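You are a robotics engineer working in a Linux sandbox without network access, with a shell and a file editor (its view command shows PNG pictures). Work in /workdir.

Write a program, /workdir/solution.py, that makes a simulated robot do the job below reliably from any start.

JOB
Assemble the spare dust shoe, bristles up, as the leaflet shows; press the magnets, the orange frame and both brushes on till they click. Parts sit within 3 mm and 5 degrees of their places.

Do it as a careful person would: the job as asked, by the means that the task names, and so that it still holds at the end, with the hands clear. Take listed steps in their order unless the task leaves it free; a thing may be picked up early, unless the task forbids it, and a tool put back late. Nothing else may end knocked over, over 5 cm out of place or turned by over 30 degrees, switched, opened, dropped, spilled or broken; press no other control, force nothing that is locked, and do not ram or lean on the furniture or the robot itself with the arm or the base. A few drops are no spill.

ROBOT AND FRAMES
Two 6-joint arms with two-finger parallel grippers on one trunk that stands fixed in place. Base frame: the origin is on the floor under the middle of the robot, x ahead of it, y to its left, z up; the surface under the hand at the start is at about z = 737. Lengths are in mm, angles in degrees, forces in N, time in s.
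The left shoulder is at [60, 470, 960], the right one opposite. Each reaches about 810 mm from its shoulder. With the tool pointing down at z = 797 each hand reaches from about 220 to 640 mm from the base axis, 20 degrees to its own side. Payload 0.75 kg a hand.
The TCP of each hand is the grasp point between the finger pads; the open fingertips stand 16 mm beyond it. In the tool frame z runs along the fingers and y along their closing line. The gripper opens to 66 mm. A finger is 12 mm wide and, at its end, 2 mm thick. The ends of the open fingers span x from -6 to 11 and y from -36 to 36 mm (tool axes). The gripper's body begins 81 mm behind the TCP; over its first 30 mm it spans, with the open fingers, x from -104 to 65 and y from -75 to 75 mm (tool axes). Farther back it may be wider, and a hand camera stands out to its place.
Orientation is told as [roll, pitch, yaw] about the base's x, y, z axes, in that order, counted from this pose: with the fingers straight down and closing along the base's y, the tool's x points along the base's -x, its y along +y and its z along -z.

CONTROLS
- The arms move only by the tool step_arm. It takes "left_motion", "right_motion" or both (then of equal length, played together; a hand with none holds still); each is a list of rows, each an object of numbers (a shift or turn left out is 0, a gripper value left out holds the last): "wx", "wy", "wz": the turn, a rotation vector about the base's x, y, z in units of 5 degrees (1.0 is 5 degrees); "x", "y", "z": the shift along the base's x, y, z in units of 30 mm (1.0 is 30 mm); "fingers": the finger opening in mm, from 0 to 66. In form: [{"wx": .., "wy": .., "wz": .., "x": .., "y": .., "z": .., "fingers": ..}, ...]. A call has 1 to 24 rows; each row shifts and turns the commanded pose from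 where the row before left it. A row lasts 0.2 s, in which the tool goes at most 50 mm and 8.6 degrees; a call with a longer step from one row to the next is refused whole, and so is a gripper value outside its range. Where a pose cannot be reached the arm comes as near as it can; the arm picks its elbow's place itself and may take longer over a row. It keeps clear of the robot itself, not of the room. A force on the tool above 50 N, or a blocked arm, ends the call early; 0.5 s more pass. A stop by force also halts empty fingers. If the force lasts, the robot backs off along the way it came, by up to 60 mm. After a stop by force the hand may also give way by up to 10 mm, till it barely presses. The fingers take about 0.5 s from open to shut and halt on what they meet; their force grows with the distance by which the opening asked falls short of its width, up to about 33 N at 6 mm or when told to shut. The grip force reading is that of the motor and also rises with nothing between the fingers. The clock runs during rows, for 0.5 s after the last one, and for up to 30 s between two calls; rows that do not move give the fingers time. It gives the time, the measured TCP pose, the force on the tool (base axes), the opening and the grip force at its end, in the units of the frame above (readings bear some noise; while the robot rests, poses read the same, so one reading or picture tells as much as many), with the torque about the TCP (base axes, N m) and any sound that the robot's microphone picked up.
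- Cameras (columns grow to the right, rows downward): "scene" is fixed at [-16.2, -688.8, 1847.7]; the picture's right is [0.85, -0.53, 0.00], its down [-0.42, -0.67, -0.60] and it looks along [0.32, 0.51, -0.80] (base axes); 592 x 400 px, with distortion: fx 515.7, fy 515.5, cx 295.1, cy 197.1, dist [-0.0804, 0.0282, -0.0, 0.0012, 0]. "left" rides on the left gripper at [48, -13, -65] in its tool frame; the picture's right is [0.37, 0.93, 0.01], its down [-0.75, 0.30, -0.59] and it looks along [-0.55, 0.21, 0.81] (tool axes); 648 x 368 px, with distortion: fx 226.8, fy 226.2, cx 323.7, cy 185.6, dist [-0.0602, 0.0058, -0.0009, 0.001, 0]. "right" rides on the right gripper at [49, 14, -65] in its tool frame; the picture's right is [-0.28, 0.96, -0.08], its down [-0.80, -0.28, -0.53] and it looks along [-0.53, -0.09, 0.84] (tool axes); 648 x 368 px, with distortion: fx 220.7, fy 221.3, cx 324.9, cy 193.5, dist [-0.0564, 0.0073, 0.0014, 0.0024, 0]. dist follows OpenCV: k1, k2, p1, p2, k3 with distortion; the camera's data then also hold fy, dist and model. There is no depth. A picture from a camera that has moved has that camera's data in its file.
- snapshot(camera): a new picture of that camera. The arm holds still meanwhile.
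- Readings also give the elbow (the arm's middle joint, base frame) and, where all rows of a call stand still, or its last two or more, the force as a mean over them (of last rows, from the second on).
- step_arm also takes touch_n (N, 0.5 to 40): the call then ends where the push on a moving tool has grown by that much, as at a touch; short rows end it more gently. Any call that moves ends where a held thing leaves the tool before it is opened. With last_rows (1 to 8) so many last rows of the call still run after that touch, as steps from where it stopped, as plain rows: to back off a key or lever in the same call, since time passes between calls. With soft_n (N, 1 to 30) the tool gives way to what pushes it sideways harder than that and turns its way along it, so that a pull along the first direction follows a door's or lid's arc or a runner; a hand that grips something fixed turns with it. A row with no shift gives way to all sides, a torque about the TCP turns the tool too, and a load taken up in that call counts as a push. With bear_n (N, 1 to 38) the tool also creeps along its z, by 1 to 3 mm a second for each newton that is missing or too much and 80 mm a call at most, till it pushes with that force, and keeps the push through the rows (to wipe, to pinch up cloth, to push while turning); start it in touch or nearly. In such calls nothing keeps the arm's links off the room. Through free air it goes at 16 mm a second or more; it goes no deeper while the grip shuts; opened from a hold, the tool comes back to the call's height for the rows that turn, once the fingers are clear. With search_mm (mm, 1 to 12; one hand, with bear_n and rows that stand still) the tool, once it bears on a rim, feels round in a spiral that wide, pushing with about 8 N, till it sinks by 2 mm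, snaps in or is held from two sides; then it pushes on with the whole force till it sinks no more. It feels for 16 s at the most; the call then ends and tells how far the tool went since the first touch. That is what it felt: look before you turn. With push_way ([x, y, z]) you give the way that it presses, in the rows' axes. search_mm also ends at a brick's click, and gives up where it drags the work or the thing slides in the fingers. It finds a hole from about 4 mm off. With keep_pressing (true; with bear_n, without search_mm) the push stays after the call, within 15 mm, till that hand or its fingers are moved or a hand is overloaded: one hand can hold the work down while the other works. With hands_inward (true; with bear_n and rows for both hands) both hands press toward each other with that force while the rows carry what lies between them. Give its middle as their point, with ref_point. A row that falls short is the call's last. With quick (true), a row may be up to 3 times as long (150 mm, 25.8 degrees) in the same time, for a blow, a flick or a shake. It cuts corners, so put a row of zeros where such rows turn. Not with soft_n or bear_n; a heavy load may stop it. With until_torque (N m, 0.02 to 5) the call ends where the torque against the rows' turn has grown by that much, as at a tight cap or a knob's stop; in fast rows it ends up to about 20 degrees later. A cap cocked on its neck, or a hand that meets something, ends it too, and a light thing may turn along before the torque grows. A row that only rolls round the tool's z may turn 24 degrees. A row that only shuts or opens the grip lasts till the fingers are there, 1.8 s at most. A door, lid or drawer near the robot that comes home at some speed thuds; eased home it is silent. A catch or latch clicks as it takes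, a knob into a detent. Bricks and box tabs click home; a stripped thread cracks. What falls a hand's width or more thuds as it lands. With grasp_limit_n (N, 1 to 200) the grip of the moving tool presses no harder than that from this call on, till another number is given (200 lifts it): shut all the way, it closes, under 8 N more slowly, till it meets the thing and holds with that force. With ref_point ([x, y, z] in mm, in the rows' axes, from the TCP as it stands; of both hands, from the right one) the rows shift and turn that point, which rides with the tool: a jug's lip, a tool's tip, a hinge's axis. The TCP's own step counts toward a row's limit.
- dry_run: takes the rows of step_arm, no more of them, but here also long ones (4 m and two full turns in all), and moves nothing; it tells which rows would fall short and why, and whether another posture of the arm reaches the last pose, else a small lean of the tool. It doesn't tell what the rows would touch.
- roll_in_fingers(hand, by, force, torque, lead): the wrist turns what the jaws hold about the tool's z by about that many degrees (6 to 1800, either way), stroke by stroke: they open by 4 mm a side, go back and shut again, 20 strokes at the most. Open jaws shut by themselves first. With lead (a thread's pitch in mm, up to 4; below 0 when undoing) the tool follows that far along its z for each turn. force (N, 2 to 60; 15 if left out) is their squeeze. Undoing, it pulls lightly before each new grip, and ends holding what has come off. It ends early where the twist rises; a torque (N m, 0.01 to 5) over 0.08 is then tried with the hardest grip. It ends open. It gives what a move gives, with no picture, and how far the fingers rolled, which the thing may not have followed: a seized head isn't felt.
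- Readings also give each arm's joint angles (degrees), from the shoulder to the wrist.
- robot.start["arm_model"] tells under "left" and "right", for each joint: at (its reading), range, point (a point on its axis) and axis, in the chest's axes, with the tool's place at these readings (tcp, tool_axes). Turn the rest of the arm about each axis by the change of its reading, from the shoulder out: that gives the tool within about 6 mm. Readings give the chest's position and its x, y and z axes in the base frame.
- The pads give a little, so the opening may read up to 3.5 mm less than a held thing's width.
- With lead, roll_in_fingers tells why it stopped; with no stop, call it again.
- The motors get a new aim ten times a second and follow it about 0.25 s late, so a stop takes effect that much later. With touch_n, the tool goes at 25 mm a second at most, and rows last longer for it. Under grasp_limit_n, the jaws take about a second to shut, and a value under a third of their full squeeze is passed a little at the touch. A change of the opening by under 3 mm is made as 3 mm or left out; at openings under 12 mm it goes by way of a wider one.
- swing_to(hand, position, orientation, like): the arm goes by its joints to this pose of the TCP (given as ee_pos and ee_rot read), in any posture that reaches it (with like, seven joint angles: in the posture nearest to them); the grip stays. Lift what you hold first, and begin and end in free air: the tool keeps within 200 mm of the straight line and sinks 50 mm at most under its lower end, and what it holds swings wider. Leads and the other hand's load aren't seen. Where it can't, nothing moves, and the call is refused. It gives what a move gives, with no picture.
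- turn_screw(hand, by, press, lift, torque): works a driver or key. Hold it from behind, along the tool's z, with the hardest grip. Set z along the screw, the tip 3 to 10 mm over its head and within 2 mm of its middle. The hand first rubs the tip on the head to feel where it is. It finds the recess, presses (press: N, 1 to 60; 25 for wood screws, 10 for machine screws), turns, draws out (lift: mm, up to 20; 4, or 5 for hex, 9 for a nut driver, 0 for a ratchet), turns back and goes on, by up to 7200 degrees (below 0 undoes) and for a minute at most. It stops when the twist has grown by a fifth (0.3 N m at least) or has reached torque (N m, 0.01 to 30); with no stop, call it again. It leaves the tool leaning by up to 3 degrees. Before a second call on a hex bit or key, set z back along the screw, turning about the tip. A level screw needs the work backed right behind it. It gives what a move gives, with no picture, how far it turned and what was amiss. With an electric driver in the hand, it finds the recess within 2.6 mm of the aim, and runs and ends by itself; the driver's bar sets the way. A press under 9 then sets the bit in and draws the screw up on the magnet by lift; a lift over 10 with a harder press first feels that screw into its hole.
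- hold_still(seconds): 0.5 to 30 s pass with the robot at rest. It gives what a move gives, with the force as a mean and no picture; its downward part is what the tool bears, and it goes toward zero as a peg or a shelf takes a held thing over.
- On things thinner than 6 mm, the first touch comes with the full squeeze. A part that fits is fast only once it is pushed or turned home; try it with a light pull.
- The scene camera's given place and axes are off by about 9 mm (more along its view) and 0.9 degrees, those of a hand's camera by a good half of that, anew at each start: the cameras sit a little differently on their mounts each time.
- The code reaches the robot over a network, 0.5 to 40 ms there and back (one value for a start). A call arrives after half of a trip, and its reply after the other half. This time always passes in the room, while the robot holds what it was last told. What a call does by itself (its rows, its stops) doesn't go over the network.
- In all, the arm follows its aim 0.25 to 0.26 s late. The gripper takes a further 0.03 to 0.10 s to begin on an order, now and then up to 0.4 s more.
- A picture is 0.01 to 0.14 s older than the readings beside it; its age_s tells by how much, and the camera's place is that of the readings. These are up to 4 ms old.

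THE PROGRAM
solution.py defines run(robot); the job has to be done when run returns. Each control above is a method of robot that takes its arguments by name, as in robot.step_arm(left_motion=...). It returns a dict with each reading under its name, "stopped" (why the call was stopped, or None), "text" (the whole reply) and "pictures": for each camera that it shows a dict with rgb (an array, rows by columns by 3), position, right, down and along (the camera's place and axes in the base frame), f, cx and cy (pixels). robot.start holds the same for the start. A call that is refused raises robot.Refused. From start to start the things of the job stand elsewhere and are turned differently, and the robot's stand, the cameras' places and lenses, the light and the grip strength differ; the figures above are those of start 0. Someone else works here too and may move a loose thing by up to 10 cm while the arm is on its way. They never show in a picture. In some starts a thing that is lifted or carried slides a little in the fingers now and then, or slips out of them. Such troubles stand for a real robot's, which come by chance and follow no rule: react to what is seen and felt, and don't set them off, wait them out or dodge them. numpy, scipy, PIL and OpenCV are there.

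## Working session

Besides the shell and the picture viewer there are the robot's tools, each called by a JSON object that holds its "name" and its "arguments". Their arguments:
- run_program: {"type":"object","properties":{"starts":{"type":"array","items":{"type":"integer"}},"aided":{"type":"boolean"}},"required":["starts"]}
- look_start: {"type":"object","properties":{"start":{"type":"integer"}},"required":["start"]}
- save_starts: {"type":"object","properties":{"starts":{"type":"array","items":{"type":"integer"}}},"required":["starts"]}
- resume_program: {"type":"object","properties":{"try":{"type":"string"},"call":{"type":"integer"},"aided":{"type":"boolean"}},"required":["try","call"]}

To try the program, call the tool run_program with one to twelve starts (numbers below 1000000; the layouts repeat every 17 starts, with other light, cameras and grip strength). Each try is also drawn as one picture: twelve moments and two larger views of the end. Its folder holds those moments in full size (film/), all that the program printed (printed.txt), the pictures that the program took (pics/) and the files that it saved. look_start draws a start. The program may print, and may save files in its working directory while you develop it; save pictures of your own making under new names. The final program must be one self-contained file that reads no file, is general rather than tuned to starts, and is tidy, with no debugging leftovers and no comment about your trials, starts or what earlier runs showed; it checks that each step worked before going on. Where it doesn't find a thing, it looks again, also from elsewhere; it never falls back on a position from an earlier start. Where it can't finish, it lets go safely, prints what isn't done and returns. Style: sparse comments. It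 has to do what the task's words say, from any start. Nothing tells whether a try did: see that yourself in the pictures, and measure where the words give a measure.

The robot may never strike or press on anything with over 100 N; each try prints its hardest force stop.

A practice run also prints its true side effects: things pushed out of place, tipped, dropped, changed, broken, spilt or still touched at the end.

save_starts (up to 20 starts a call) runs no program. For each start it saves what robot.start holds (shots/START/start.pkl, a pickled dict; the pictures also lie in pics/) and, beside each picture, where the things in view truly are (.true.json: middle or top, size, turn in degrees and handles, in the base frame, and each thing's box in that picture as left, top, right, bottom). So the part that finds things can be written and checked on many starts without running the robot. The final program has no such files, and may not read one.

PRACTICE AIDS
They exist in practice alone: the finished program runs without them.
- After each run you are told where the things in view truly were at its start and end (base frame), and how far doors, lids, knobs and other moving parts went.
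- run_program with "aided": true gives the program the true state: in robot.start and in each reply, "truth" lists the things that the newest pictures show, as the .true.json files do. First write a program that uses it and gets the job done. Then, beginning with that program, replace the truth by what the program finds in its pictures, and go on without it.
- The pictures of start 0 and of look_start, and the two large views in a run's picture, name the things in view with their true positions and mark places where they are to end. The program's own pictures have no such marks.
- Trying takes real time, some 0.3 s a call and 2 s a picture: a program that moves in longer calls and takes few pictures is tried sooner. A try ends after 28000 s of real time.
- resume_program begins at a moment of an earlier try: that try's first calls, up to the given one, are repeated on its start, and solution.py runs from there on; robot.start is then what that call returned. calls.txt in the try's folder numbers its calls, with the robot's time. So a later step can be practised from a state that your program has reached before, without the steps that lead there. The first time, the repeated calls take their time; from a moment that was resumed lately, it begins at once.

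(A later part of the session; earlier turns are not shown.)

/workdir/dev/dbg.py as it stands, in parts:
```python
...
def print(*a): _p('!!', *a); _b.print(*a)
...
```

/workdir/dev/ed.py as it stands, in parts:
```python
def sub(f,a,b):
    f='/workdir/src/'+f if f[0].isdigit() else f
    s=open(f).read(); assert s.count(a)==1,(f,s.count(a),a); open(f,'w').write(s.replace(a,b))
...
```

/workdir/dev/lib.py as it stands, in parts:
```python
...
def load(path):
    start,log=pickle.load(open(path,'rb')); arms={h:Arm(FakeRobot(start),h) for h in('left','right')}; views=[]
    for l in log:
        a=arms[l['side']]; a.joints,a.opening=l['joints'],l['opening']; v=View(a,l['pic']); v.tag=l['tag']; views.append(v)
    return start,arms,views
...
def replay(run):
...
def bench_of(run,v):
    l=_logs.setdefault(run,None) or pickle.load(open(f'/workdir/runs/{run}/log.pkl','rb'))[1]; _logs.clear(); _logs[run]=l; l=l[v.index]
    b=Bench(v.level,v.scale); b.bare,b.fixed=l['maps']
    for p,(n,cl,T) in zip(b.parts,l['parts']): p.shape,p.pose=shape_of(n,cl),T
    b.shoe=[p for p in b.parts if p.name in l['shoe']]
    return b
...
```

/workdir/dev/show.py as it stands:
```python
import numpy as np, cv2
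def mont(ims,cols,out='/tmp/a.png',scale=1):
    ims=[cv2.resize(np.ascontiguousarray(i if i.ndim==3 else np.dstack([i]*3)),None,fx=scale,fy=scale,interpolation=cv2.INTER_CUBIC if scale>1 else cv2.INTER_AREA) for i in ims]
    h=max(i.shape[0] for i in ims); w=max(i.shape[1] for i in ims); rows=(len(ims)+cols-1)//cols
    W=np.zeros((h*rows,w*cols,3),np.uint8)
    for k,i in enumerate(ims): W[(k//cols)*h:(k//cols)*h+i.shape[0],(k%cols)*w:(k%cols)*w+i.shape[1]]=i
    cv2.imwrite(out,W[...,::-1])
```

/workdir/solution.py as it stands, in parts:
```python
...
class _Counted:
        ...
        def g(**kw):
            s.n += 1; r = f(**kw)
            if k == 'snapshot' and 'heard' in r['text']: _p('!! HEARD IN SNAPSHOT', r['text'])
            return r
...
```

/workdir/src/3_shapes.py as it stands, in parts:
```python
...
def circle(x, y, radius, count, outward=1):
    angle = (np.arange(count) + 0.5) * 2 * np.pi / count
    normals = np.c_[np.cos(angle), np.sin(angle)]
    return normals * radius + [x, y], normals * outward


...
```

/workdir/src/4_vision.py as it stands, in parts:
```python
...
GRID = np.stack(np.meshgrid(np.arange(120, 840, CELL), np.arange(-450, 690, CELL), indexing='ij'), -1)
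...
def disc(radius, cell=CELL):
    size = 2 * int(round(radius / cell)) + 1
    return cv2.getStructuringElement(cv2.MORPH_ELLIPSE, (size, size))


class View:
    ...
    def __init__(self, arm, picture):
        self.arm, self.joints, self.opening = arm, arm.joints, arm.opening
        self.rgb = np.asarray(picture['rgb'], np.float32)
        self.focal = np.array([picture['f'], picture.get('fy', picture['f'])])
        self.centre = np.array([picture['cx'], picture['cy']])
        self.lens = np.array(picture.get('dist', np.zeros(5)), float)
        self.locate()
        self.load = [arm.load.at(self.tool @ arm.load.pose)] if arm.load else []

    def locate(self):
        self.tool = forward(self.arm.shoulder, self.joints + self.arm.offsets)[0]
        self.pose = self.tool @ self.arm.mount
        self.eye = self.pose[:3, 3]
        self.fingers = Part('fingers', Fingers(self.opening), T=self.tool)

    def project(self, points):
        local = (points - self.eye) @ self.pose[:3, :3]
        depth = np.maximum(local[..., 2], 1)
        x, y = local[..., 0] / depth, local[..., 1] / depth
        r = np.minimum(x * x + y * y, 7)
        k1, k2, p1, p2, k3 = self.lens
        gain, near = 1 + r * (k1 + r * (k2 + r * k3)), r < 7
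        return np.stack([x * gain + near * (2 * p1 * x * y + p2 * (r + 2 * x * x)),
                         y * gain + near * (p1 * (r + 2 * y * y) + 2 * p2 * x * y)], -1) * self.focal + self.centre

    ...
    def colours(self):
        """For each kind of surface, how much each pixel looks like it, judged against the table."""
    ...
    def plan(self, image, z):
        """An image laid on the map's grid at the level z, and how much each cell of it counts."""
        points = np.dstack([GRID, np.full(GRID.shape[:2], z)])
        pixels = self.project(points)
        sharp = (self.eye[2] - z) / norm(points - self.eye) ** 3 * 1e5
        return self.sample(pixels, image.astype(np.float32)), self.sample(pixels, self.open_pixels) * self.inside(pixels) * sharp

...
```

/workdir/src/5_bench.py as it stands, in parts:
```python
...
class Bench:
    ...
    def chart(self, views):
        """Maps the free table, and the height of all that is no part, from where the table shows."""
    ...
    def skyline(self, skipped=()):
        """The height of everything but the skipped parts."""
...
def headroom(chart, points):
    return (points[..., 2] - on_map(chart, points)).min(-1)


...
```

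```bash
cd /workdir && cat src/8_*.py; cat dev/dbg.py dev/lib.py dev/brief.sh dev/see.py
```

```text
# ---------------------------------------------------------------- the job

PECK = 4.5
OFFSETS = np.mgrid[-5.2:5.3:0.4, -3.6:3.7:0.4].reshape(2, -1).T
PRESS_FORCES = (8, 17, 24, 30, 35, 40)


def next_aim(pecks):
    """The offset, in the tool's level axes, that most likely meets the seat after these pecks (offset, height)."""
    def meets(offsets):
        return np.exp(-(norm(offsets) / 1.15) ** 4)

    belief = 1 / (1 + norm(OFFSETS / [1.8, 1.3]) ** 2) ** 2
    for offset, height in pecks:
        if height > max(height for _, height in pecks) - 2.5:
            belief = belief * (1 - 0.8 * meets(OFFSETS - offset))
    return OFFSETS[(meets(OFFSETS[:, None] - OFFSETS) @ belief).argmax()]


class Job(Handling):

    def clicked(self, part):
        """Whether a click was heard for this part and for each one fitted before it."""
        due = sum(other.shape.clicks for other in self.bench.shoe[1:] if other is not part) + 1
        return sum(arm.clicks for arm in self.arms) >= due

    def seek(self, part):
        """Finds a lost part. On the body the small ones hardly show, so there the fingers feel for it."""
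        bench = self.bench
        if part not in bench.shoe and part.last is not None:
            seat = bench.body.pose @ part.seat
            if norm((part.last - seat)[:2, 3]) < 14 and bench.askew(part.at(part.last)):
                part.shape = Magnet() if part.is_magnet else part.shape
                return bench.place(part, seat)
        if not self.find(part, self.look_over(), 8):
            if part.is_magnet and part.last is not None:
                self.make_room(part.at(bench.levelled(part, part.last)))
            raise Failed(f'the {part.name} is not to be found')

    def lay_ready(self, part):
        """Sees to it that a part is found and lies flat on the table."""
        if part.pose is None:
            self.seek(part)
        if self.bench.askew(part) and not self.set_aside(part):
            self.make_room(part)
            raise Failed(f'the {part.name} lies askew')

    def awkwardness(self, poses):
        """How hard it is to work on the shoe from straight above, at each of these poses."""
        bench = self.bench
        ends = apply(poses, np.array([[-47, 0, 0], [126, 0, 0], [46, 45, 0], [46, -45, 0]]) * bench.scale)
        room = on_map(cv2.distanceTransform((bench.fixed < 70).astype(np.uint8), cv2.DIST_L2, 5) * CELL, ends).min(1)
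        costs = []
        for arm in self.arms:
            reach = norm((ends - arm.shoulder)[..., :2])
            fetching = sum(ramp(norm((part.place - arm.shoulder)[:2]), 570, 700) for part in bench.others(bench.body))
            costs.append(1.5 * ramp(reach.max(1), 510, 570) + 9 * ramp(reach.max(1), 570, 690)
                         + 3 * ramp(reach.min(1), 280, 200) + 0.3 * fetching)
        return np.min(costs, 0) + 4 * ramp(room, 115, 60)

    def place_body(self):
        """Brings the body within easy reach of one arm, clearing a place for it if need be."""
        bench, body = self.bench, self.bench.body
        for part in [body, *bench.loose()]:
            self.lay_ready(part)
        burdens = {part: 1.5 if part is bench.frame else 0.9 for part in bench.loose()}
        points = body.volume(10)
        for _ in range(8):
            spots = bench.spots(body, 3000, skipped=bench.parts)
            blocked = {part: on_map(bench.footprint(part), apply(spots, points[points[:, 2] < 1])).min(1) < 24
                       for part in burdens}
            clearing = sum(blocked[part] * burdens[part] for part in burdens)
            costs = self.awkwardness(spots) + clearing + REGRIP_COST
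            if costs.min(initial=np.inf) >= self.awkwardness(body.pose[None])[0]:
                return
            best = costs.argmin()
            blocker = next((part for part in burdens if blocked[part][best]), None)
            if blocker:
                if not self.set_aside(blocker, bench.footprint(body.at(spots[best])) > 25):
                    burdens[blocker] = 20
            else:
                good = np.nonzero((clearing == 0) & (costs < costs[best] + 1))[0][:200]
                if not self.relocate(body, spots[good], 2 * costs[good]):
                    self.make_room(body)

    def blindness(self, arm, part, grip):
        """How badly the camera would see a part held like this over its seat, and the shoe beneath."""
        bench, view = self.bench, View(arm, self.robot.start['pictures'][arm.side])
        held = part.at(raised(bench.body.pose @ part.seat, CARRY))
        view.joints, view.opening, view.load = arm.solve(held.pose @ grip), part.shape.band, [held]
        view.locate()
        return (vagueness(view, held, spread(2, 0.7, 1, 3))
                + 1.5 * vagueness(view, bench.anchor, spread(2, 0.1, 0.1, 2), bench.others(bench.anchor)))

    def ways_to_fit(self, part):
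        """The grips for fitting a part, its equivalent seats, and the costs by arm, seat and grip."""
        bench, shape = self.bench, Magnet() if part.is_magnet else part.shape
        grips = Grips(bench, Part(part.name, shape, part.scale), shape.fitting_grips)
        seats = part.seat @ turn('z', np.arange(1 if shape.symmetry == 1 else 8) * 45 * DEG)
        costs = self.costs(grips, bench.body.pose @ seats, [part, *bench.shoe]) + 3 * grips.lean + grips.strain
        if shape.symmetry == 1:
            for k, seat, index in zip(*np.nonzero(np.isfinite(costs))):
                costs[k, seat, index] += 0.7 * self.blindness(self.arms[k], part, grips.poses[index])
        return grips, seats, costs

    def insert(self, arm, part, seat):
        """Feels the held part into its seat, pushes it down and lets go."""
        bench, shape = self.bench, part.shape
        away = -4 * getattr(shape, 'opens', 0) * bench.body.pose[:3, 0] * (bench.brushes[0] in bench.shoe)
        entry, pecks, felt = shape.entry * part.scale, [], 0.0

        def goal(height):
            return raised(bench.body.pose @ seat @ inv(arm.load.pose), entry + felt + height)

        self.go(arm, shift(*2 * away) @ goal(CARRY + 6))
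        self.watch(arm, bench.body)
        for count in range(20):
            if count % 4 == 0:
                arm.line(shift(*1.5 * away) @ goal(16))
                self.watch(arm, bench.body, 3)
                point = apply(arm.load.pose, [SOCKETS[0, 0] * part.scale * (shape.symmetry == 1), 0, 0])
                axes = turn('z', yaw_of(goal(0)))[:2, :2]
                trim = arm.settle(goal(4), point, away=away)
            target = shift(*axes @ next_aim(pecks), 0) @ goal(0)
            arm.approach(twisted(target, trim, point), PECK, away)
            trim += 0.4 * np.clip(gap(arm.pose, target, point), -1.5, 1.5) * [1, 1, 0, 0, 0, 1]
            if -3 < gap(target, arm.pose, point)[2] < -1.2:
                arm.line(raised(arm.pose, -3), pace=2, free=False)
            reached = gap(goal(0), arm.pose, point)
            if reached[2] < -3 or self.clicked(part):
                break
            pecks.append((reached[:2] @ axes, reached[2] + felt))
            felt = max(felt, reached[2] + felt - 0.3)
        else:
            arm.line(shift(*away) @ goal(CARRY))
            raise Failed(f'the {part.name} does not go in')
        arm.line(raised(arm.pose, gap(arm.pose, goal(-entry - 1), point)[2]), pace=3, free=False)
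        arm.bear(8)
        arm.bear(0)
        bench.join(part)
        self.release(arm, arm.load_width)

    def press(self, part, spots):
        """Presses on a fitted part until it clicks; returns how high above its seat it was felt."""
        bench, shape = self.bench, part.shape
        grips = Grips(bench, part, spots, np.arange(-30, 31, 6), margin=0)
        costs = self.costs(grips, [part.pose], [part, *bench.shoe])[:, 0] + 4 * grips.lean
        k, index = cheapest(costs)
        if not np.isfinite(costs[k, index]):
            raise Failed(f'no hand can press the {part.name}')
        arm, opening = self.arms[k], min(grips.width[index], WIDE_OPEN)
        self.go(arm, raised(part.pose @ grips.poses[index], 45))
        seen = self.watch(arm, part, 8)
        arm.line(raised(part.pose @ grips.poses[index], 14), fingers=opening)
        self.watch(arm, part, 3 if seen else 8)
        goal = part.pose @ grips.poses[index]

        def height():
            return gap(goal, arm.pose, TIP)[2]

        try:
            aimed = twisted(goal, arm.settle(raised(goal, 5), within=1.0), TIP)
            arm.approach(aimed, 3)
            for depth in np.arange(3, shape.give + 4, 3):
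                if height() > 2 - depth:
                    break
                arm.line(raised(goal, -depth - 3), free=False)
            else:
                return -np.inf
            for force in PRESS_FORCES if shape.clicks else PRESS_FORCES[:1]:
                if not self.clicked(part):
                    arm.bear(force)
            return height()
        finally:
            arm.bear(0)
            if shape.give:
                arm.fingers(arm.opening - 16)
            arm.line(raised(goal, 45))

    def mount(self, part):
        """Gets a part into its seat, after whatever standing up, regripping or clearing that takes."""
        for _ in range(8):
            grips, seats, costs = self.ways_to_fit(part)
            if not np.isfinite(costs.min()):
                self.make_room(self.bench.body)
            elif isinstance(part.shape, LyingMagnet):
                self.stand(part, grips, costs.min(1))
            elif taken := self.fetch(part, grips, costs.min(1)):
                k, index = taken
                planned = seats[costs[k, :, index].argmin()] @ grips.poses[index] @ self.arms[k].load.pose
                return self.insert(self.arms[k], part, seats[np.abs(wrap(yaw_of(seats) - yaw_of(planned))).argmin()])
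        raise Failed(f'no way to take the {part.name}')

    def fit(self, part):
        bench = self.bench
        if bench.anchor.pose is None:
            self.seek(bench.anchor)
        if part not in bench.shoe:
            if len(bench.shoe) <= 2:
                self.place_body()
            self.lay_ready(part)
            self.mount(part)
        for spots in part.shape.presses:
            if part.shape.clicks and self.clicked(part):
                return
            height = self.press(part, spots)
            if self.clicked(part) if part.shape.clicks else -2 < height < 3.2:
                return
        bench.shoe.remove(part)
        bench.place(part, None)
        raise Failed(f'the {part.name} is not home')

    def withdraw(self):
        """Lifts the working hand and sets down what it holds."""
        arm, self.wary = self.working, False
        if arm is None:
            return
        if arm.load:
            with suppress(Failed):
                self.feel_load(arm)
        if arm.load and not self.clicked(None):
            arm.line(raised(arm.pose, 20))
            self.set_down(arm)
        else:
            self.release(arm, arm.opening, np.clip(self.bench.level + 100 - apply(arm.pose, TIP)[2], 1, HOVER))

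    def persist(self, part):
        """Fits a part, taking stock and trying again after each mishap."""
        trouble, self.wary = None, True
        for _ in range(10):
            try:
                if trouble:
                    self.withdraw()
                    if part not in self.bench.shoe and self.clicked(part):
                        self.bench.join(part)
                    self.wary = self.take_stock() or not isinstance(trouble, Changed)
                return self.fit(part)
            except Failed as failure:
                trouble = failure
                print(f'Trying again: {trouble}.')
        self.withdraw()
        raise trouble

    def finish(self):
        """Lets go of anything still held, once it rests on something, and takes both hands clear."""
        for arm in sorted(self.arms, key=lambda arm: arm is not self.working):
            try:
                if arm.load:
                    points = apply(arm.pose @ arm.load.pose, arm.load.volume(4))
                    arm.line(raised(arm.pose, -headroom(self.bench.skyline(), points)), pace=4, free=False)
                    self.release(arm, arm.opening)
                self.park(arm)
            except (Failed, self.robot.Refused) as trouble:
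                print(f'The {arm.side} hand is not clear: {trouble}.')


def run(robot):
    job, done = Job(robot), []
    try:
        job.lay_out()
        bench = job.bench
        for part in [*bench.magnets, *bench.inserts, bench.frame, *bench.brushes]:
            job.persist(part)
            done.append(part)
        print('The dust shoe is assembled.')
    except (Failed, robot.Refused) as trouble:
        missing = ', '.join(part.name for part in job.bench.parts[1:] if part not in done)
        print(f'Stopped: {trouble}. Not fitted: {missing}.')
    job.finish()


# ---- development only: logging
import pickle as _pk, builtins as _b, zlib as _z, base64 as _b64, io as _io, traceback as _tb, time as _time
np.set_printoptions(precision=2, suppress=True, linewidth=200)
_LOG, _MOVES, _OUT, _TRUE = [], [], [], {}
_U = np.array([1, 1, 1, DEG, DEG, DEG])
def _p(*a): _OUT.append(' '.join(str(x) for x in a))
def print(*a): _p('!!', *a); _b.print(*a)
def _wrap(cls, name):
    def deco(f):
        old = getattr(cls, name); setattr(cls, name, lambda self, *a, **k: f(old, self, *a, **k))
    return deco
@_wrap(Hands, 'look')
def _(old, self, arm):
    v = old(self, arm); v.index = len(_LOG)
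    _LOG.append(dict(tag='', side=arm.side, joints=v.joints, opening=v.opening,
                     pic=dict(rgb=v.rgb.astype(np.uint8), f=v.focal[0], fy=v.focal[1], cx=v.centre[0], cy=v.centre[1], dist=v.lens),
                     cal=(arm.offsets, arm.mount, arm.table_tone, arm.shoulder), level=self.bench.level, scale=self.bench.scale,
                     parts=[(p.name, type(p.shape).__name__, p.pose) for p in self.bench.parts], shoe=[p.name for p in self.bench.shoe], maps=(self.bench.bare, self.bench.fixed),
                     load=arm.load and (arm.load.name, type(arm.load.shape).__name__, arm.load.pose), call=self.robot.n, truth=_TRUE.get(len(_LOG))))
    return v
@_wrap(Arm, 'read')
def _(old, self, reply):
    old(self, reply)
    for line in reply['text'].split('\n'):
        if not line.startswith(('stops so', 'time', 'left_', 'right_', 'chest', 'left joints', 'right joints')) and reply is not self.robot.start and line.strip():
            _p('   TEXT t=%.0f' % reply['time'], line[:130])
@_wrap(Bench, 'track')
def _(old, self, view, part, *a, **k):
    before = part.pose; m = old(self, view, part, *a, **k)
    _p('   track #%d' % view.index, part.name, type(part.shape).__name__[:5] * ('magnet' in part.name), 'LOST' if not m else '%s share %.2f n %d' % ((gap(before, part.pose, part.middle) / _U)[[0, 1, 5]], m.share, getattr(m, 'count', 0)))
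    return m
@_wrap(Bench, 'surprise')
def _(old, self, view):
    r = old(self, view)
    if r: _p('   SURPRISE #%d' % view.index, r)
    return r
@_wrap(Arm, 'play')
def _(old, self, aims, *a, **k):
    try: return old(self, aims, *a, **k)
    finally: _MOVES.append(dict(side=self.side, aims=np.array(aims), aim=self.aim.copy(), q=self.joints.copy(), tau=self.jacobian(ORIGIN).T @ np.r_[self.force, self.torque] / 1000,
                       lead=self.lead.copy(), heading=self.heading.copy(), view=len(_LOG), k=k, call=self.robot.n, opening=self.opening, T=self.pose, force=self.force))
@_wrap(Arm, 'settle')
def _(old, self, goal, point=TIP, *a, **k):
    n = len(_MOVES); self._pt = point; self._goal = goal; r = old(self, goal, point, *a, **k); _p('   settle x%d' % (len(_MOVES) - n), gap(goal, self.pose, point) / _U); return r
@_wrap(Arm, 'approach')
def _(old, self, goal, depth=0.0, *a, **k):
    old(self, goal, depth, *a, **k)
    if depth == PECK: _p('   peck', gap(raised(self._goal, -3), self.pose, self._pt) / _U, 'F %.0f' % self.force[2])
@_wrap(Arm, 'bear')
def _(old, self, f, *a, **k):
    old(self, f, *a, **k)
    if f: _p('   bear', f, gap(self._goal, self.pose, self._pt) / _U, 'F %.0f' % self.force[2], 'open', self.opening)
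@_wrap(Handling, 'pick')
def _(old, self, arm, part, grips, index):
    _p('PICK', part.name, arm.side, 'at', part.place[:2].round(), 'grip', apply(grips.poses[index], TIP).round(), 'lean %.0f' % (grips.lean[index] / DEG), 'call', self.robot.n)
    try: old(self, arm, part, grips, index)
    finally: _p('   width %.1f closed %.1f lifted %.1f' % (grips.width[index], arm.load_width, arm.opening))
@_wrap(Handling, 'put')
def _(old, self, arm, place):
    _p('PUT', arm.load.name, arm.load.at(place).place[:2].round(), '%.0f' % (yaw_of(place) / DEG)); _PHASE[:] = ['put', 0]; return old(self, arm, place)
@_wrap(Handling, 'measure_load')
def _(old, self, view):
    T = view.arm.load.pose; r = old(self, view)
    if view.arm.load.shape.colour != 'metal': _p('   held #%d' % view.index, 'UNSEEN' if T is view.arm.load.pose else gap(T, view.arm.load.pose, apply(inv(T), TIP)) / _U)
    return r
@_wrap(Hands, 'confirm')
def _(old, self, part, T, *a):
    r = old(self, part, T, *a)
    _p('CONFIRM #%d' % (len(_LOG) - 1), part.name, part.at(T).place[:2].round(), r, type(part.shape).__name__, *([part.place.round(1), 'dz %.1f tilt %.1f' % (part.pose[2, 3] - self.bench.level, tilt_of(part.pose) / DEG)] if r else [])); return r
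@_wrap(Hands, 'blind_spot')
def _(old, self, *a):
    r = old(self, *a); _p('SEARCH', r.round()); return r
@_wrap(Job, 'insert')
def _(old, self, arm, part, *a):
    _p('INSERT', part.name, 'call', self.robot.n); _PHASE[:] = ['insert', 0]; return old(self, arm, part, *a)
@_wrap(Job, 'press')
def _(old, self, part, spots):
    _p('PRESS', part.name, np.round(spots[0][0]), 'call', self.robot.n); r = old(self, part, spots); _p('   HEIGHT', np.round(r, 1)); return r
@_wrap(Job, 'persist')
def _(old, self, part):
    _checkpoint(self, part.name); return old(self, part)
@_wrap(Hands, 'take_stock')
def _(old, self, *a):
    _checkpoint(self, 'recover'); return old(self, *a)
# test drops: (part name start, phase, index of the move in that phase, share of its rows)
_DROPS, _PHASE = [], ['', 0]
@_wrap(Arm, 'play')
def _(old, self, aims, fingers=None, rest=1):
    if self.load and _PHASE[0]:
        for d in _DROPS[:1]:
            if self.load.name.startswith(d[0]) and _PHASE == list(d[1:3]):
                _DROPS.pop(0); self.robot.drop = True; _p('!! TEST DROP', d)
                return old(self, aims[:max(1, int(len(aims) * d[3]))], rest=0)
        _PHASE[1] += 1
    if not self.load: _PHASE[0] = ''
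    return old(self, aims, fingers, rest=rest)
class _Counted:
    def __init__(s, r, n=0): s._r, s.n, s.start, s.Refused = r, n, r.start, r.Refused
    def __getattr__(s, k):
        f = getattr(s._r, k)
        def g(**kw):
            s.n += 1
            if s.__dict__.get('drop') and k == 'step_arm' and len(next(iter(kw.values()))) < 24:
                s.drop = False; rows = next(iter(kw.values())); side = next(iter(kw))[:-7]; rows[max(0, len(rows) - 2)]['fingers'] = min(66, s.last[side + '_opening'] + 8)
                r = dict(f(**kw)); r['stopped'] = 'test'; r['text'] += '\nthe held thing left the tool'; return r
            r = f(**kw)
            if k != 'snapshot': s.last = r
            if k == 'snapshot' and 'truth' in r: _TRUE[len(_LOG)] = r['truth']
            if k == 'snapshot' and 'heard' in r['text']: _p('!! HEARD IN SNAPSHOT', r['text'])
            return r
        return g
class _P(_pk.Pickler):
    def persistent_id(s, o):
        if isinstance(o, _Counted): return 'ROBOT'
        if isinstance(o, View): return 'VIEW'
        if isinstance(o, type) and globals().get(o.__name__) is o and o.__module__ == Arm.__module__: return 'C' + o.__name__
def _checkpoint(H, name):
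    f = _io.BytesIO(); _P(f).dump((H.robot.n, H)); open('cp_%d_%s.z' % (H.robot.n, name.replace(' ', '')), 'wb').write(_b64.b64encode(_z.compress(f.getvalue())))
    _p('CHECKPOINT', name, H.robot.n, 'level %.1f scale %.3f' % (H.bench.level, H.bench.scale) if name == 'first magnet' else '')
def _restore(robot, data):
    class U(_pk.Unpickler):
        def persistent_load(s, k): return robot if k == 'ROBOT' else None if k == 'VIEW' else globals()[k[1:]]
    robot.n, H = U(_io.BytesIO(_z.decompress(_b64.b64decode(data)))).load()
    return H
_run, _STATE = run, None
def _resumed(robot):
    job = _restore(robot, _STATE); bench = job.bench
    todo = [p for p in [*bench.magnets, *bench.inserts, bench.frame, *bench.brushes] if p not in bench.shoe]
    try:
        if _RECOVER: job.take_stock()
        for part in todo[:_COUNT]: job.persist(part)
    except Failed as t: print('Stopped', t)
    job.finish()
def run(robot):
    robot = _Counted(robot); t = _time.process_time()
    try: (_resumed if _STATE else _run)(robot)
    except Exception: print('CRASH', _tb.format_exc()[-900:])
    finally:
        _p('cpu', round(_time.process_time() - t))
        _pk.dump((dict(robot.start), _LOG), open('log.pkl', 'wb')); _pk.dump(_MOVES, open('moves.pkl', 'wb')); open('out.txt', 'w').write('\n'.join(_OUT) + '\n')
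import glob,sys,pickle,json
for _f in sorted(glob.glob('/workdir/src/[0-9]_*.py')): exec(compile(open(_f).read(),_f,'exec'))
from show import mont
np.set_printoptions(precision=2,suppress=True,linewidth=200)
class FakeRobot:
    def __init__(s,start): s.start=start
def overlay(view,parts,others=(),sc=2,crop=None,gamma=.75):
    im=cv2.resize((255*(view.rgb/255)**gamma).astype(np.uint8),None,fx=sc,fy=sc,interpolation=cv2.INTER_CUBIC)
    for p in parts:
        e=view.edges_of(p,[o for o in others if o.name!=p.name])
        if not len(e[0]): continue
        px,n=view.across(p.pose,e); off=view.seek(px,n,p.shape.tone,1.5)
        for u,o in zip((px+.5)*sc-.5,off): cv2.circle(im,tuple(np.round(u*16).astype(int)),15,(0,255,0) if abs(o)<.8 else (255,0,255),-1,cv2.LINE_AA,4)
    if crop:
        u=((view.project(parts[0].place)+.5)*sc).clip(0,[648*sc,368*sc]).astype(int); im=np.pad(im,((crop,crop),(crop,crop),(0,0)))[u[1]:u[1]+2*crop,u[0]:u[0]+2*crop]
    return im
def load(path):
    start,log=pickle.load(open(path,'rb')); arms={h:Arm(FakeRobot(start),h) for h in('left','right')}; views=[]
    for l in log:
        a=arms[l['side']]; a.joints,a.opening=l['joints'],l['opening']; v=View(a,l['pic']); v.tag=l['tag']; views.append(v)
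    return start,arms,views
S12=[0,2,3,5,6,7,10,12,13,14,15,16]
TRUTH=pickle.load(open('/workdir/dev/all_truth.pkl','rb'))
def shape_of(name,cls): return Brush(45,1) if name=='wide brush' else Brush(47,-1) if name=='narrow brush' else globals()[cls]()
def replay(run):
    path=f'/workdir/runs/{run}/log.pkl'; start,log=pickle.load(open(path,'rb')); views=[]
    start=pickle.load(open('/workdir/shots/0/start.pkl','rb'))
    for i,l in enumerate(log):
        a=Arm(FakeRobot(start),l['side']); c=[m for m in log[i:] if m['side']==l['side'] and np.any(m['cal'][0])]; c=c[0] if c else l
        a.offsets,a.mount,a.table_tone,a.shoulder=c['cal']; a.joints,a.opening=l['joints'],l['opening']
        if l['load']: a.load=Part(l['load'][0],shape_of(*l['load'][:2]),l['scale'],l['load'][2])
        v=View(a,l['pic']); v.index=i; v.level,v.scale=c['level'],c['scale']
        v.parts={n:Part(n,shape_of(n,cl),c['scale'],T) for n,cl,T in (l['parts'] or c['parts']) if T is not None}
        if a.load: v.parts[a.load.name]=a.load.at(v.tool@a.load.pose)
        views.append(v)
    return views
def bench_of(run,v):
    l=_logs.setdefault(run,None) or pickle.load(open(f'/workdir/runs/{run}/log.pkl','rb'))[1]; _logs.clear(); _logs[run]=l; l=l[v.index]
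    b=Bench(v.level,v.scale); b.bare,b.fixed=l['maps']
    for p,(n,cl,T) in zip(b.parts,l['parts']): p.shape,p.pose=shape_of(n,cl),T
    b.shoe=[p for p in b.parts if p.name in l['shoe']]
    return b
_logs={}
#!/bin/bash
for d in /workdir/runs/$1*; do echo "== $d"; python3 - $d/out.txt <<'P'
import sys,re
o=[]
for l in open(sys.argv[1]):
    w=l.split()
    if l.startswith('CHECK'): o.append('\n['+' '.join(w[1:])+']')
    elif l.startswith('PICK'): o.append(re.sub(r'PICK (\w+).*(left|right) at (\[.*?\]).*lean (\d+).*',lambda m:'%s:%s%s/%s'%(m[1],m[2][0].upper(),re.sub(r'\. *',',',m[3]).replace(',]',']').replace(' ',''),m[4]),l.strip()))
    elif l.startswith('PUT'): o.append('put')
    elif l.startswith('CONFIRM') and 'False' in l: o.append('no('+w[1]+w[2]+')')
    elif l.startswith('SEARCH'): o.append('search')
    elif l.startswith('INSERT'): o.append('ins')
    elif l.startswith('PRESS'): o.append('press')
    elif not w: pass
    elif w[0]=='peck': o[-1]+='.'
    elif w[0]=='bear': o[-1]=re.sub(r'@\d+$','',o[-1])+'@'+w[1]
    elif w[0]=='HEIGHT': o.append('h'+w[1])
    elif w[0]=='TEXT': o.append('<'+' '.join(w[2:14]).replace('heard: ','')+'>')
    elif 'LOST' in l or 'UNSEEN' in l: o.append('('+w[0][0]+w[1]+')')
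    elif w[0]=='SURPRISE': o.append(w[1])
    elif l.startswith(('!!','cpu')): o.append(l.strip())
print(' '.join(o))
P
done
# see.py run cols scale crop  idx[:part] ...
from lib import *
vs=replay(sys.argv[1]); cols,sc,crop=int(sys.argv[2]),float(sys.argv[3]),int(sys.argv[4]); ims=[]
for a in sys.argv[5:]:
    i,*n=a.split(':'); v=vs[int(i)]; ps=[p for k in n for m,p in v.parts.items() if m.startswith(k.lstrip('-').replace('_',' '))]
    if n and n[0][0]=='-':
        class N: 
            middle=ps[0].shape.middle
            def outline(s,e): return (np.zeros((0,3)),)*3
        ps=[Part('x',N(),ps[0].scale,ps[0].pose)]
    im=np.ascontiguousarray(overlay(v,ps,list(v.parts.values()),sc,crop if ps else None)[::-1,::-1]); cv2.putText(im,i,(4,16),0,.55,(255,255,0),2); ims.append(im)
mont(ims,cols)
```

```bash
cd /workdir/dev && cat ed.py && cat > y.py <<'E'
from lib import *
run='021_start4'; vs=replay(run); n=22; b=bench_of(run,vs[n]); ims=[]
views=vs[:n]
plans=[v.plan((v.colours['table']-0.35),b.level) for v in views]
s=sum(a*np.sqrt(w) for a,w in plans)
ims.append(np.ascontiguousarray(np.dstack([(s>0.03)*255,np.clip(s*40+128,0,255),0*s]).astype(np.uint8)[::-1,::-1]))
pl=[v.plan(v.rgb,b.level) for v in views]; im=sum(a*(w**2)[...,None] for a,w in pl)/(sum(w**2 for a,w in pl)[...,None]+1e-6)
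ims.append(np.ascontiguousarray(im.astype(np.uint8)[::-1,::-1]))
ims=[cv2.resize(i,None,fx=2,fy=2) for i in ims]
mont(ims,2)
E
rm -f /tmp/a.png; python3 y.py
```

```text
def sub(f,a,b):
    f='/workdir/src/'+f if f[0].isdigit() else f
    s=open(f).read(); assert s.count(a)==1,(f,s.count(a),a); open(f,'w').write(s.replace(a,b))
def span(f,a,z,b):
    "replaces from a up to (not including) z"
    f='/workdir/src/'+f if f[0].isdigit() else f
    s=open(f).read(); assert s.count(a)==1,(f,s.count(a),a); i=s.index(a); j=s.index(z,i+1) if z else len(s); open(f,'w').write(s[:i]+b+s[j:])
```

View /tmp/a.png

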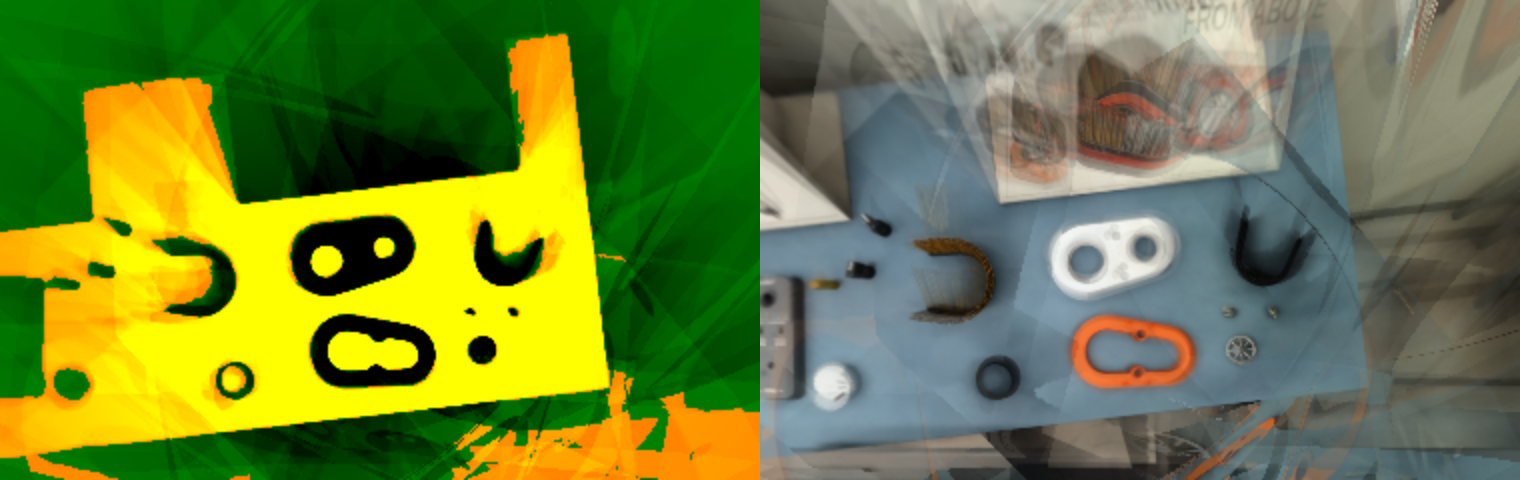

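```bash
cd /workdir/dev && cat > y.py <<'E'
from lib import *
import os
for d in sorted(glob.glob('/workdir/runs/02[01]_start*')):
    st,log=pickle.load(open(d+'/log.pkl','rb'))
    for s in ('left','right'):
        l=[l for l in log if l['side']==s][0]; k1,k2,_,_,k3=l['pic']['dist']; r=np.linspace(0,3,301); g=r*(1+k1*r*r+k2*r**4+k3*r**6)*l['pic']['f']
        print(os.path.basename(d),s,l['pic']['dist'].round(4).tolist(),l['pic']['f'],'max px',g.max().round(),'at r',r[g.argmax()], 'g(2.65)',g[265].round())
E
python3 y.py
```

```text
020_start10 left [-0.0317, 0.0005, 0.0021, -0.0009, 0.0] 199.4 max px 452.0 at r 3.0 g(2.65) 424.0
020_start10 right [-0.0321, 0.0098, 0.0001, 0.0013, 0.0] 194.8 max px 879.0 at r 3.0 g(2.65) 649.0
020_start12 left [-0.0466, 0.0089, -0.0012, -0.0002, 0.0] 215.2 max px 840.0 at r 3.0 g(2.65) 634.0
020_start12 right [-0.1069, 0.0292, 0.0005, -0.0005, 0.0] 199.2 max px 1436.0 at r 3.0 g(2.65) 892.0
020_start2 left [-0.0896, 0.0252, 0.0004, -0.0017, 0.0] 208.7 max px 1399.0 at r 3.0 g(2.65) 892.0
020_start2 right [-0.0708, 0.0093, 0.0008, -0.0005, 0.0] 193.3 max px 647.0 at r 3.0 g(2.65) 492.0
021_start0 left [-0.0602, 0.0058, -0.0009, 0.001, 0.0] 226.8 max px 631.0 at r 3.0 g(2.65) 519.0
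021_start0 right [-0.0564, 0.0073, 0.0014, 0.0024, 0.0] 220.7 max px 718.0 at r 3.0 g(2.65) 564.0
021_start1 left [-0.0612, 0.0194, -0.001, -0.0001, 0.0] 193.3 max px 1172.0 at r 3.0 g(2.65) 782.0
021_start1 right [-0.0855, 0.017, -0.0014, 0.0002, 0.0] 195.8 max px 944.0 at r 3.0 g(2.65) 642.0
021_start11 left [-0.0444, 0.0051, 0.0016, 0.0019, 0.0] 209.3 max px 636.0 at r 3.0 g(2.65) 521.0
021_start11 right [-0.0481, 0.0127, 0.0005, -0.001, 0.0] 174.1 max px 833.0 at r 3.0 g(2.65) 594.0
021_start3 left [-0.0531, 0.0079, 0.0013, 0.0, 0.0] 176.8 max px 616.0 at r 3.0 g(2.65) 476.0
021_start3 right [-0.0645, 0.0277, -0.0001, -0.0004, 0.0] 198.0 max px 1582.0 at r 3.0 g(2.65) 1004.0
021_start4 left [-0.0956, 0.0197, -0.0016, 0.0002, 0.0] 206.8 max px 1077.0 at r 3.0 g(2.65) 713.0
021_start4 right [-0.0428, -0.0117, 0.0013, -0.0012, 0.0] 287.1 max px 382.0 at r 1.78 g(2.65) 93.0
021_start5 left [-0.0576, 0.0043, -0.0007, -0.0016, 0.0] 241.4 max px 601.0 at r 3.0 g(2.65) 517.0
021_start5 right [-0.0921, 0.0087, 0.0003, -0.0003, 0.0] 234.1 max px 615.0 at r 3.0 g(2.65) 485.0
021_start6 left [-0.0341, 0.0086, -0.0, 0.0017, 0.0] 193.3 max px 806.0 at r 3.0 g(2.65) 607.0
021_start6 right [-0.0312, 0.0008, -0.0001, -0.0007, 0.0] 204.5 max px 481.0 at r 3.0 g(2.65) 445.0
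```

```bash
cd /workdir/dev && python3 - <<'E'
from ed import *
sub('4_vision.py','''        r = np.minimum(x * x + y * y, 7)
        k1, k2, p1, p2, k3 = self.lens
        gain, near = 1 + r * (k1 + r * (k2 + r * k3)), r < 7
''','''        r = np.minimum(x * x + y * y, self.widest)
        gain, near, (p1, p2) = self.gain(r), r < self.widest, self.lens[2:4]
''')
sub('4_vision.py','''        self.locate()
        self.load =''','''        self.widest = max(np.linspace(0, 7, 71), key=lambda r: np.sqrt(r) * self.gain(r))
        self.locate()
        self.load =''')
sub('4_vision.py','''    def project(self, points):''','''    def gain(self, r):
        k1, k2, _, _, k3 = self.lens
        return 1 + r * (k1 + r * (k2 + r * k3))

    def project(self, points):''')
E
cat > y.py <<'E'
from lib import *
import os,time
ims=[]
for run,idx in [('020_start12',[92]),('020_start2',[30,82]),('021_start0',[113]),('021_start1',[74]),('021_start3',[43,59]),('021_start5',[74]),('021_start6',[34,121]),('021_start4',[22,25])]:
    vs=replay(run); n=22+('start3' in run)*3+('start11' in run); b=bench_of(run,vs[n]); b.chart(vs[:n])
    for i in idx:
        view=vs[i]; self=bench_of(run,view); self.bare,self.fixed=b.bare,b.fixed
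        thing, weight = view.plan(view.colours['thing'], self.level)
        new = (thing > 0.8) & (weight > 0.5) & (cv2.erode(self.bare, disc(12)) > 0)
        cells = np.c_[GRID[new], np.full(new.sum(), self.level + 1)]
        rays = cells[:, None] + (view.eye - cells)[:, None] * np.linspace(0, 1, 50)[:, None]
        new[new] = headroom(cv2.dilate(self.skyline(), disc(12)), rays) > 0
        new = cv2.morphologyEx(new.astype(np.uint8), cv2.MORPH_OPEN, disc(6))>0
        im=view.rgb.astype(np.uint8).copy(); im[view.open_pixels<.5]//=2
        for u in view.project(np.c_[GRID[new], np.full(new.sum(), self.level)]): cv2.circle(im,tuple(u.astype(int)),1,(255,0,255),-1)
        im=np.ascontiguousarray(im[::-1,::-1]); cv2.putText(im,f'{run} {i} n={new.sum()}',(4,16),0,.55,(255,255,0),2); ims.append(im)
mont(ims,3)
E
rm -f /tmp/a.png; python3 y.py
```

```text
(no output)
```

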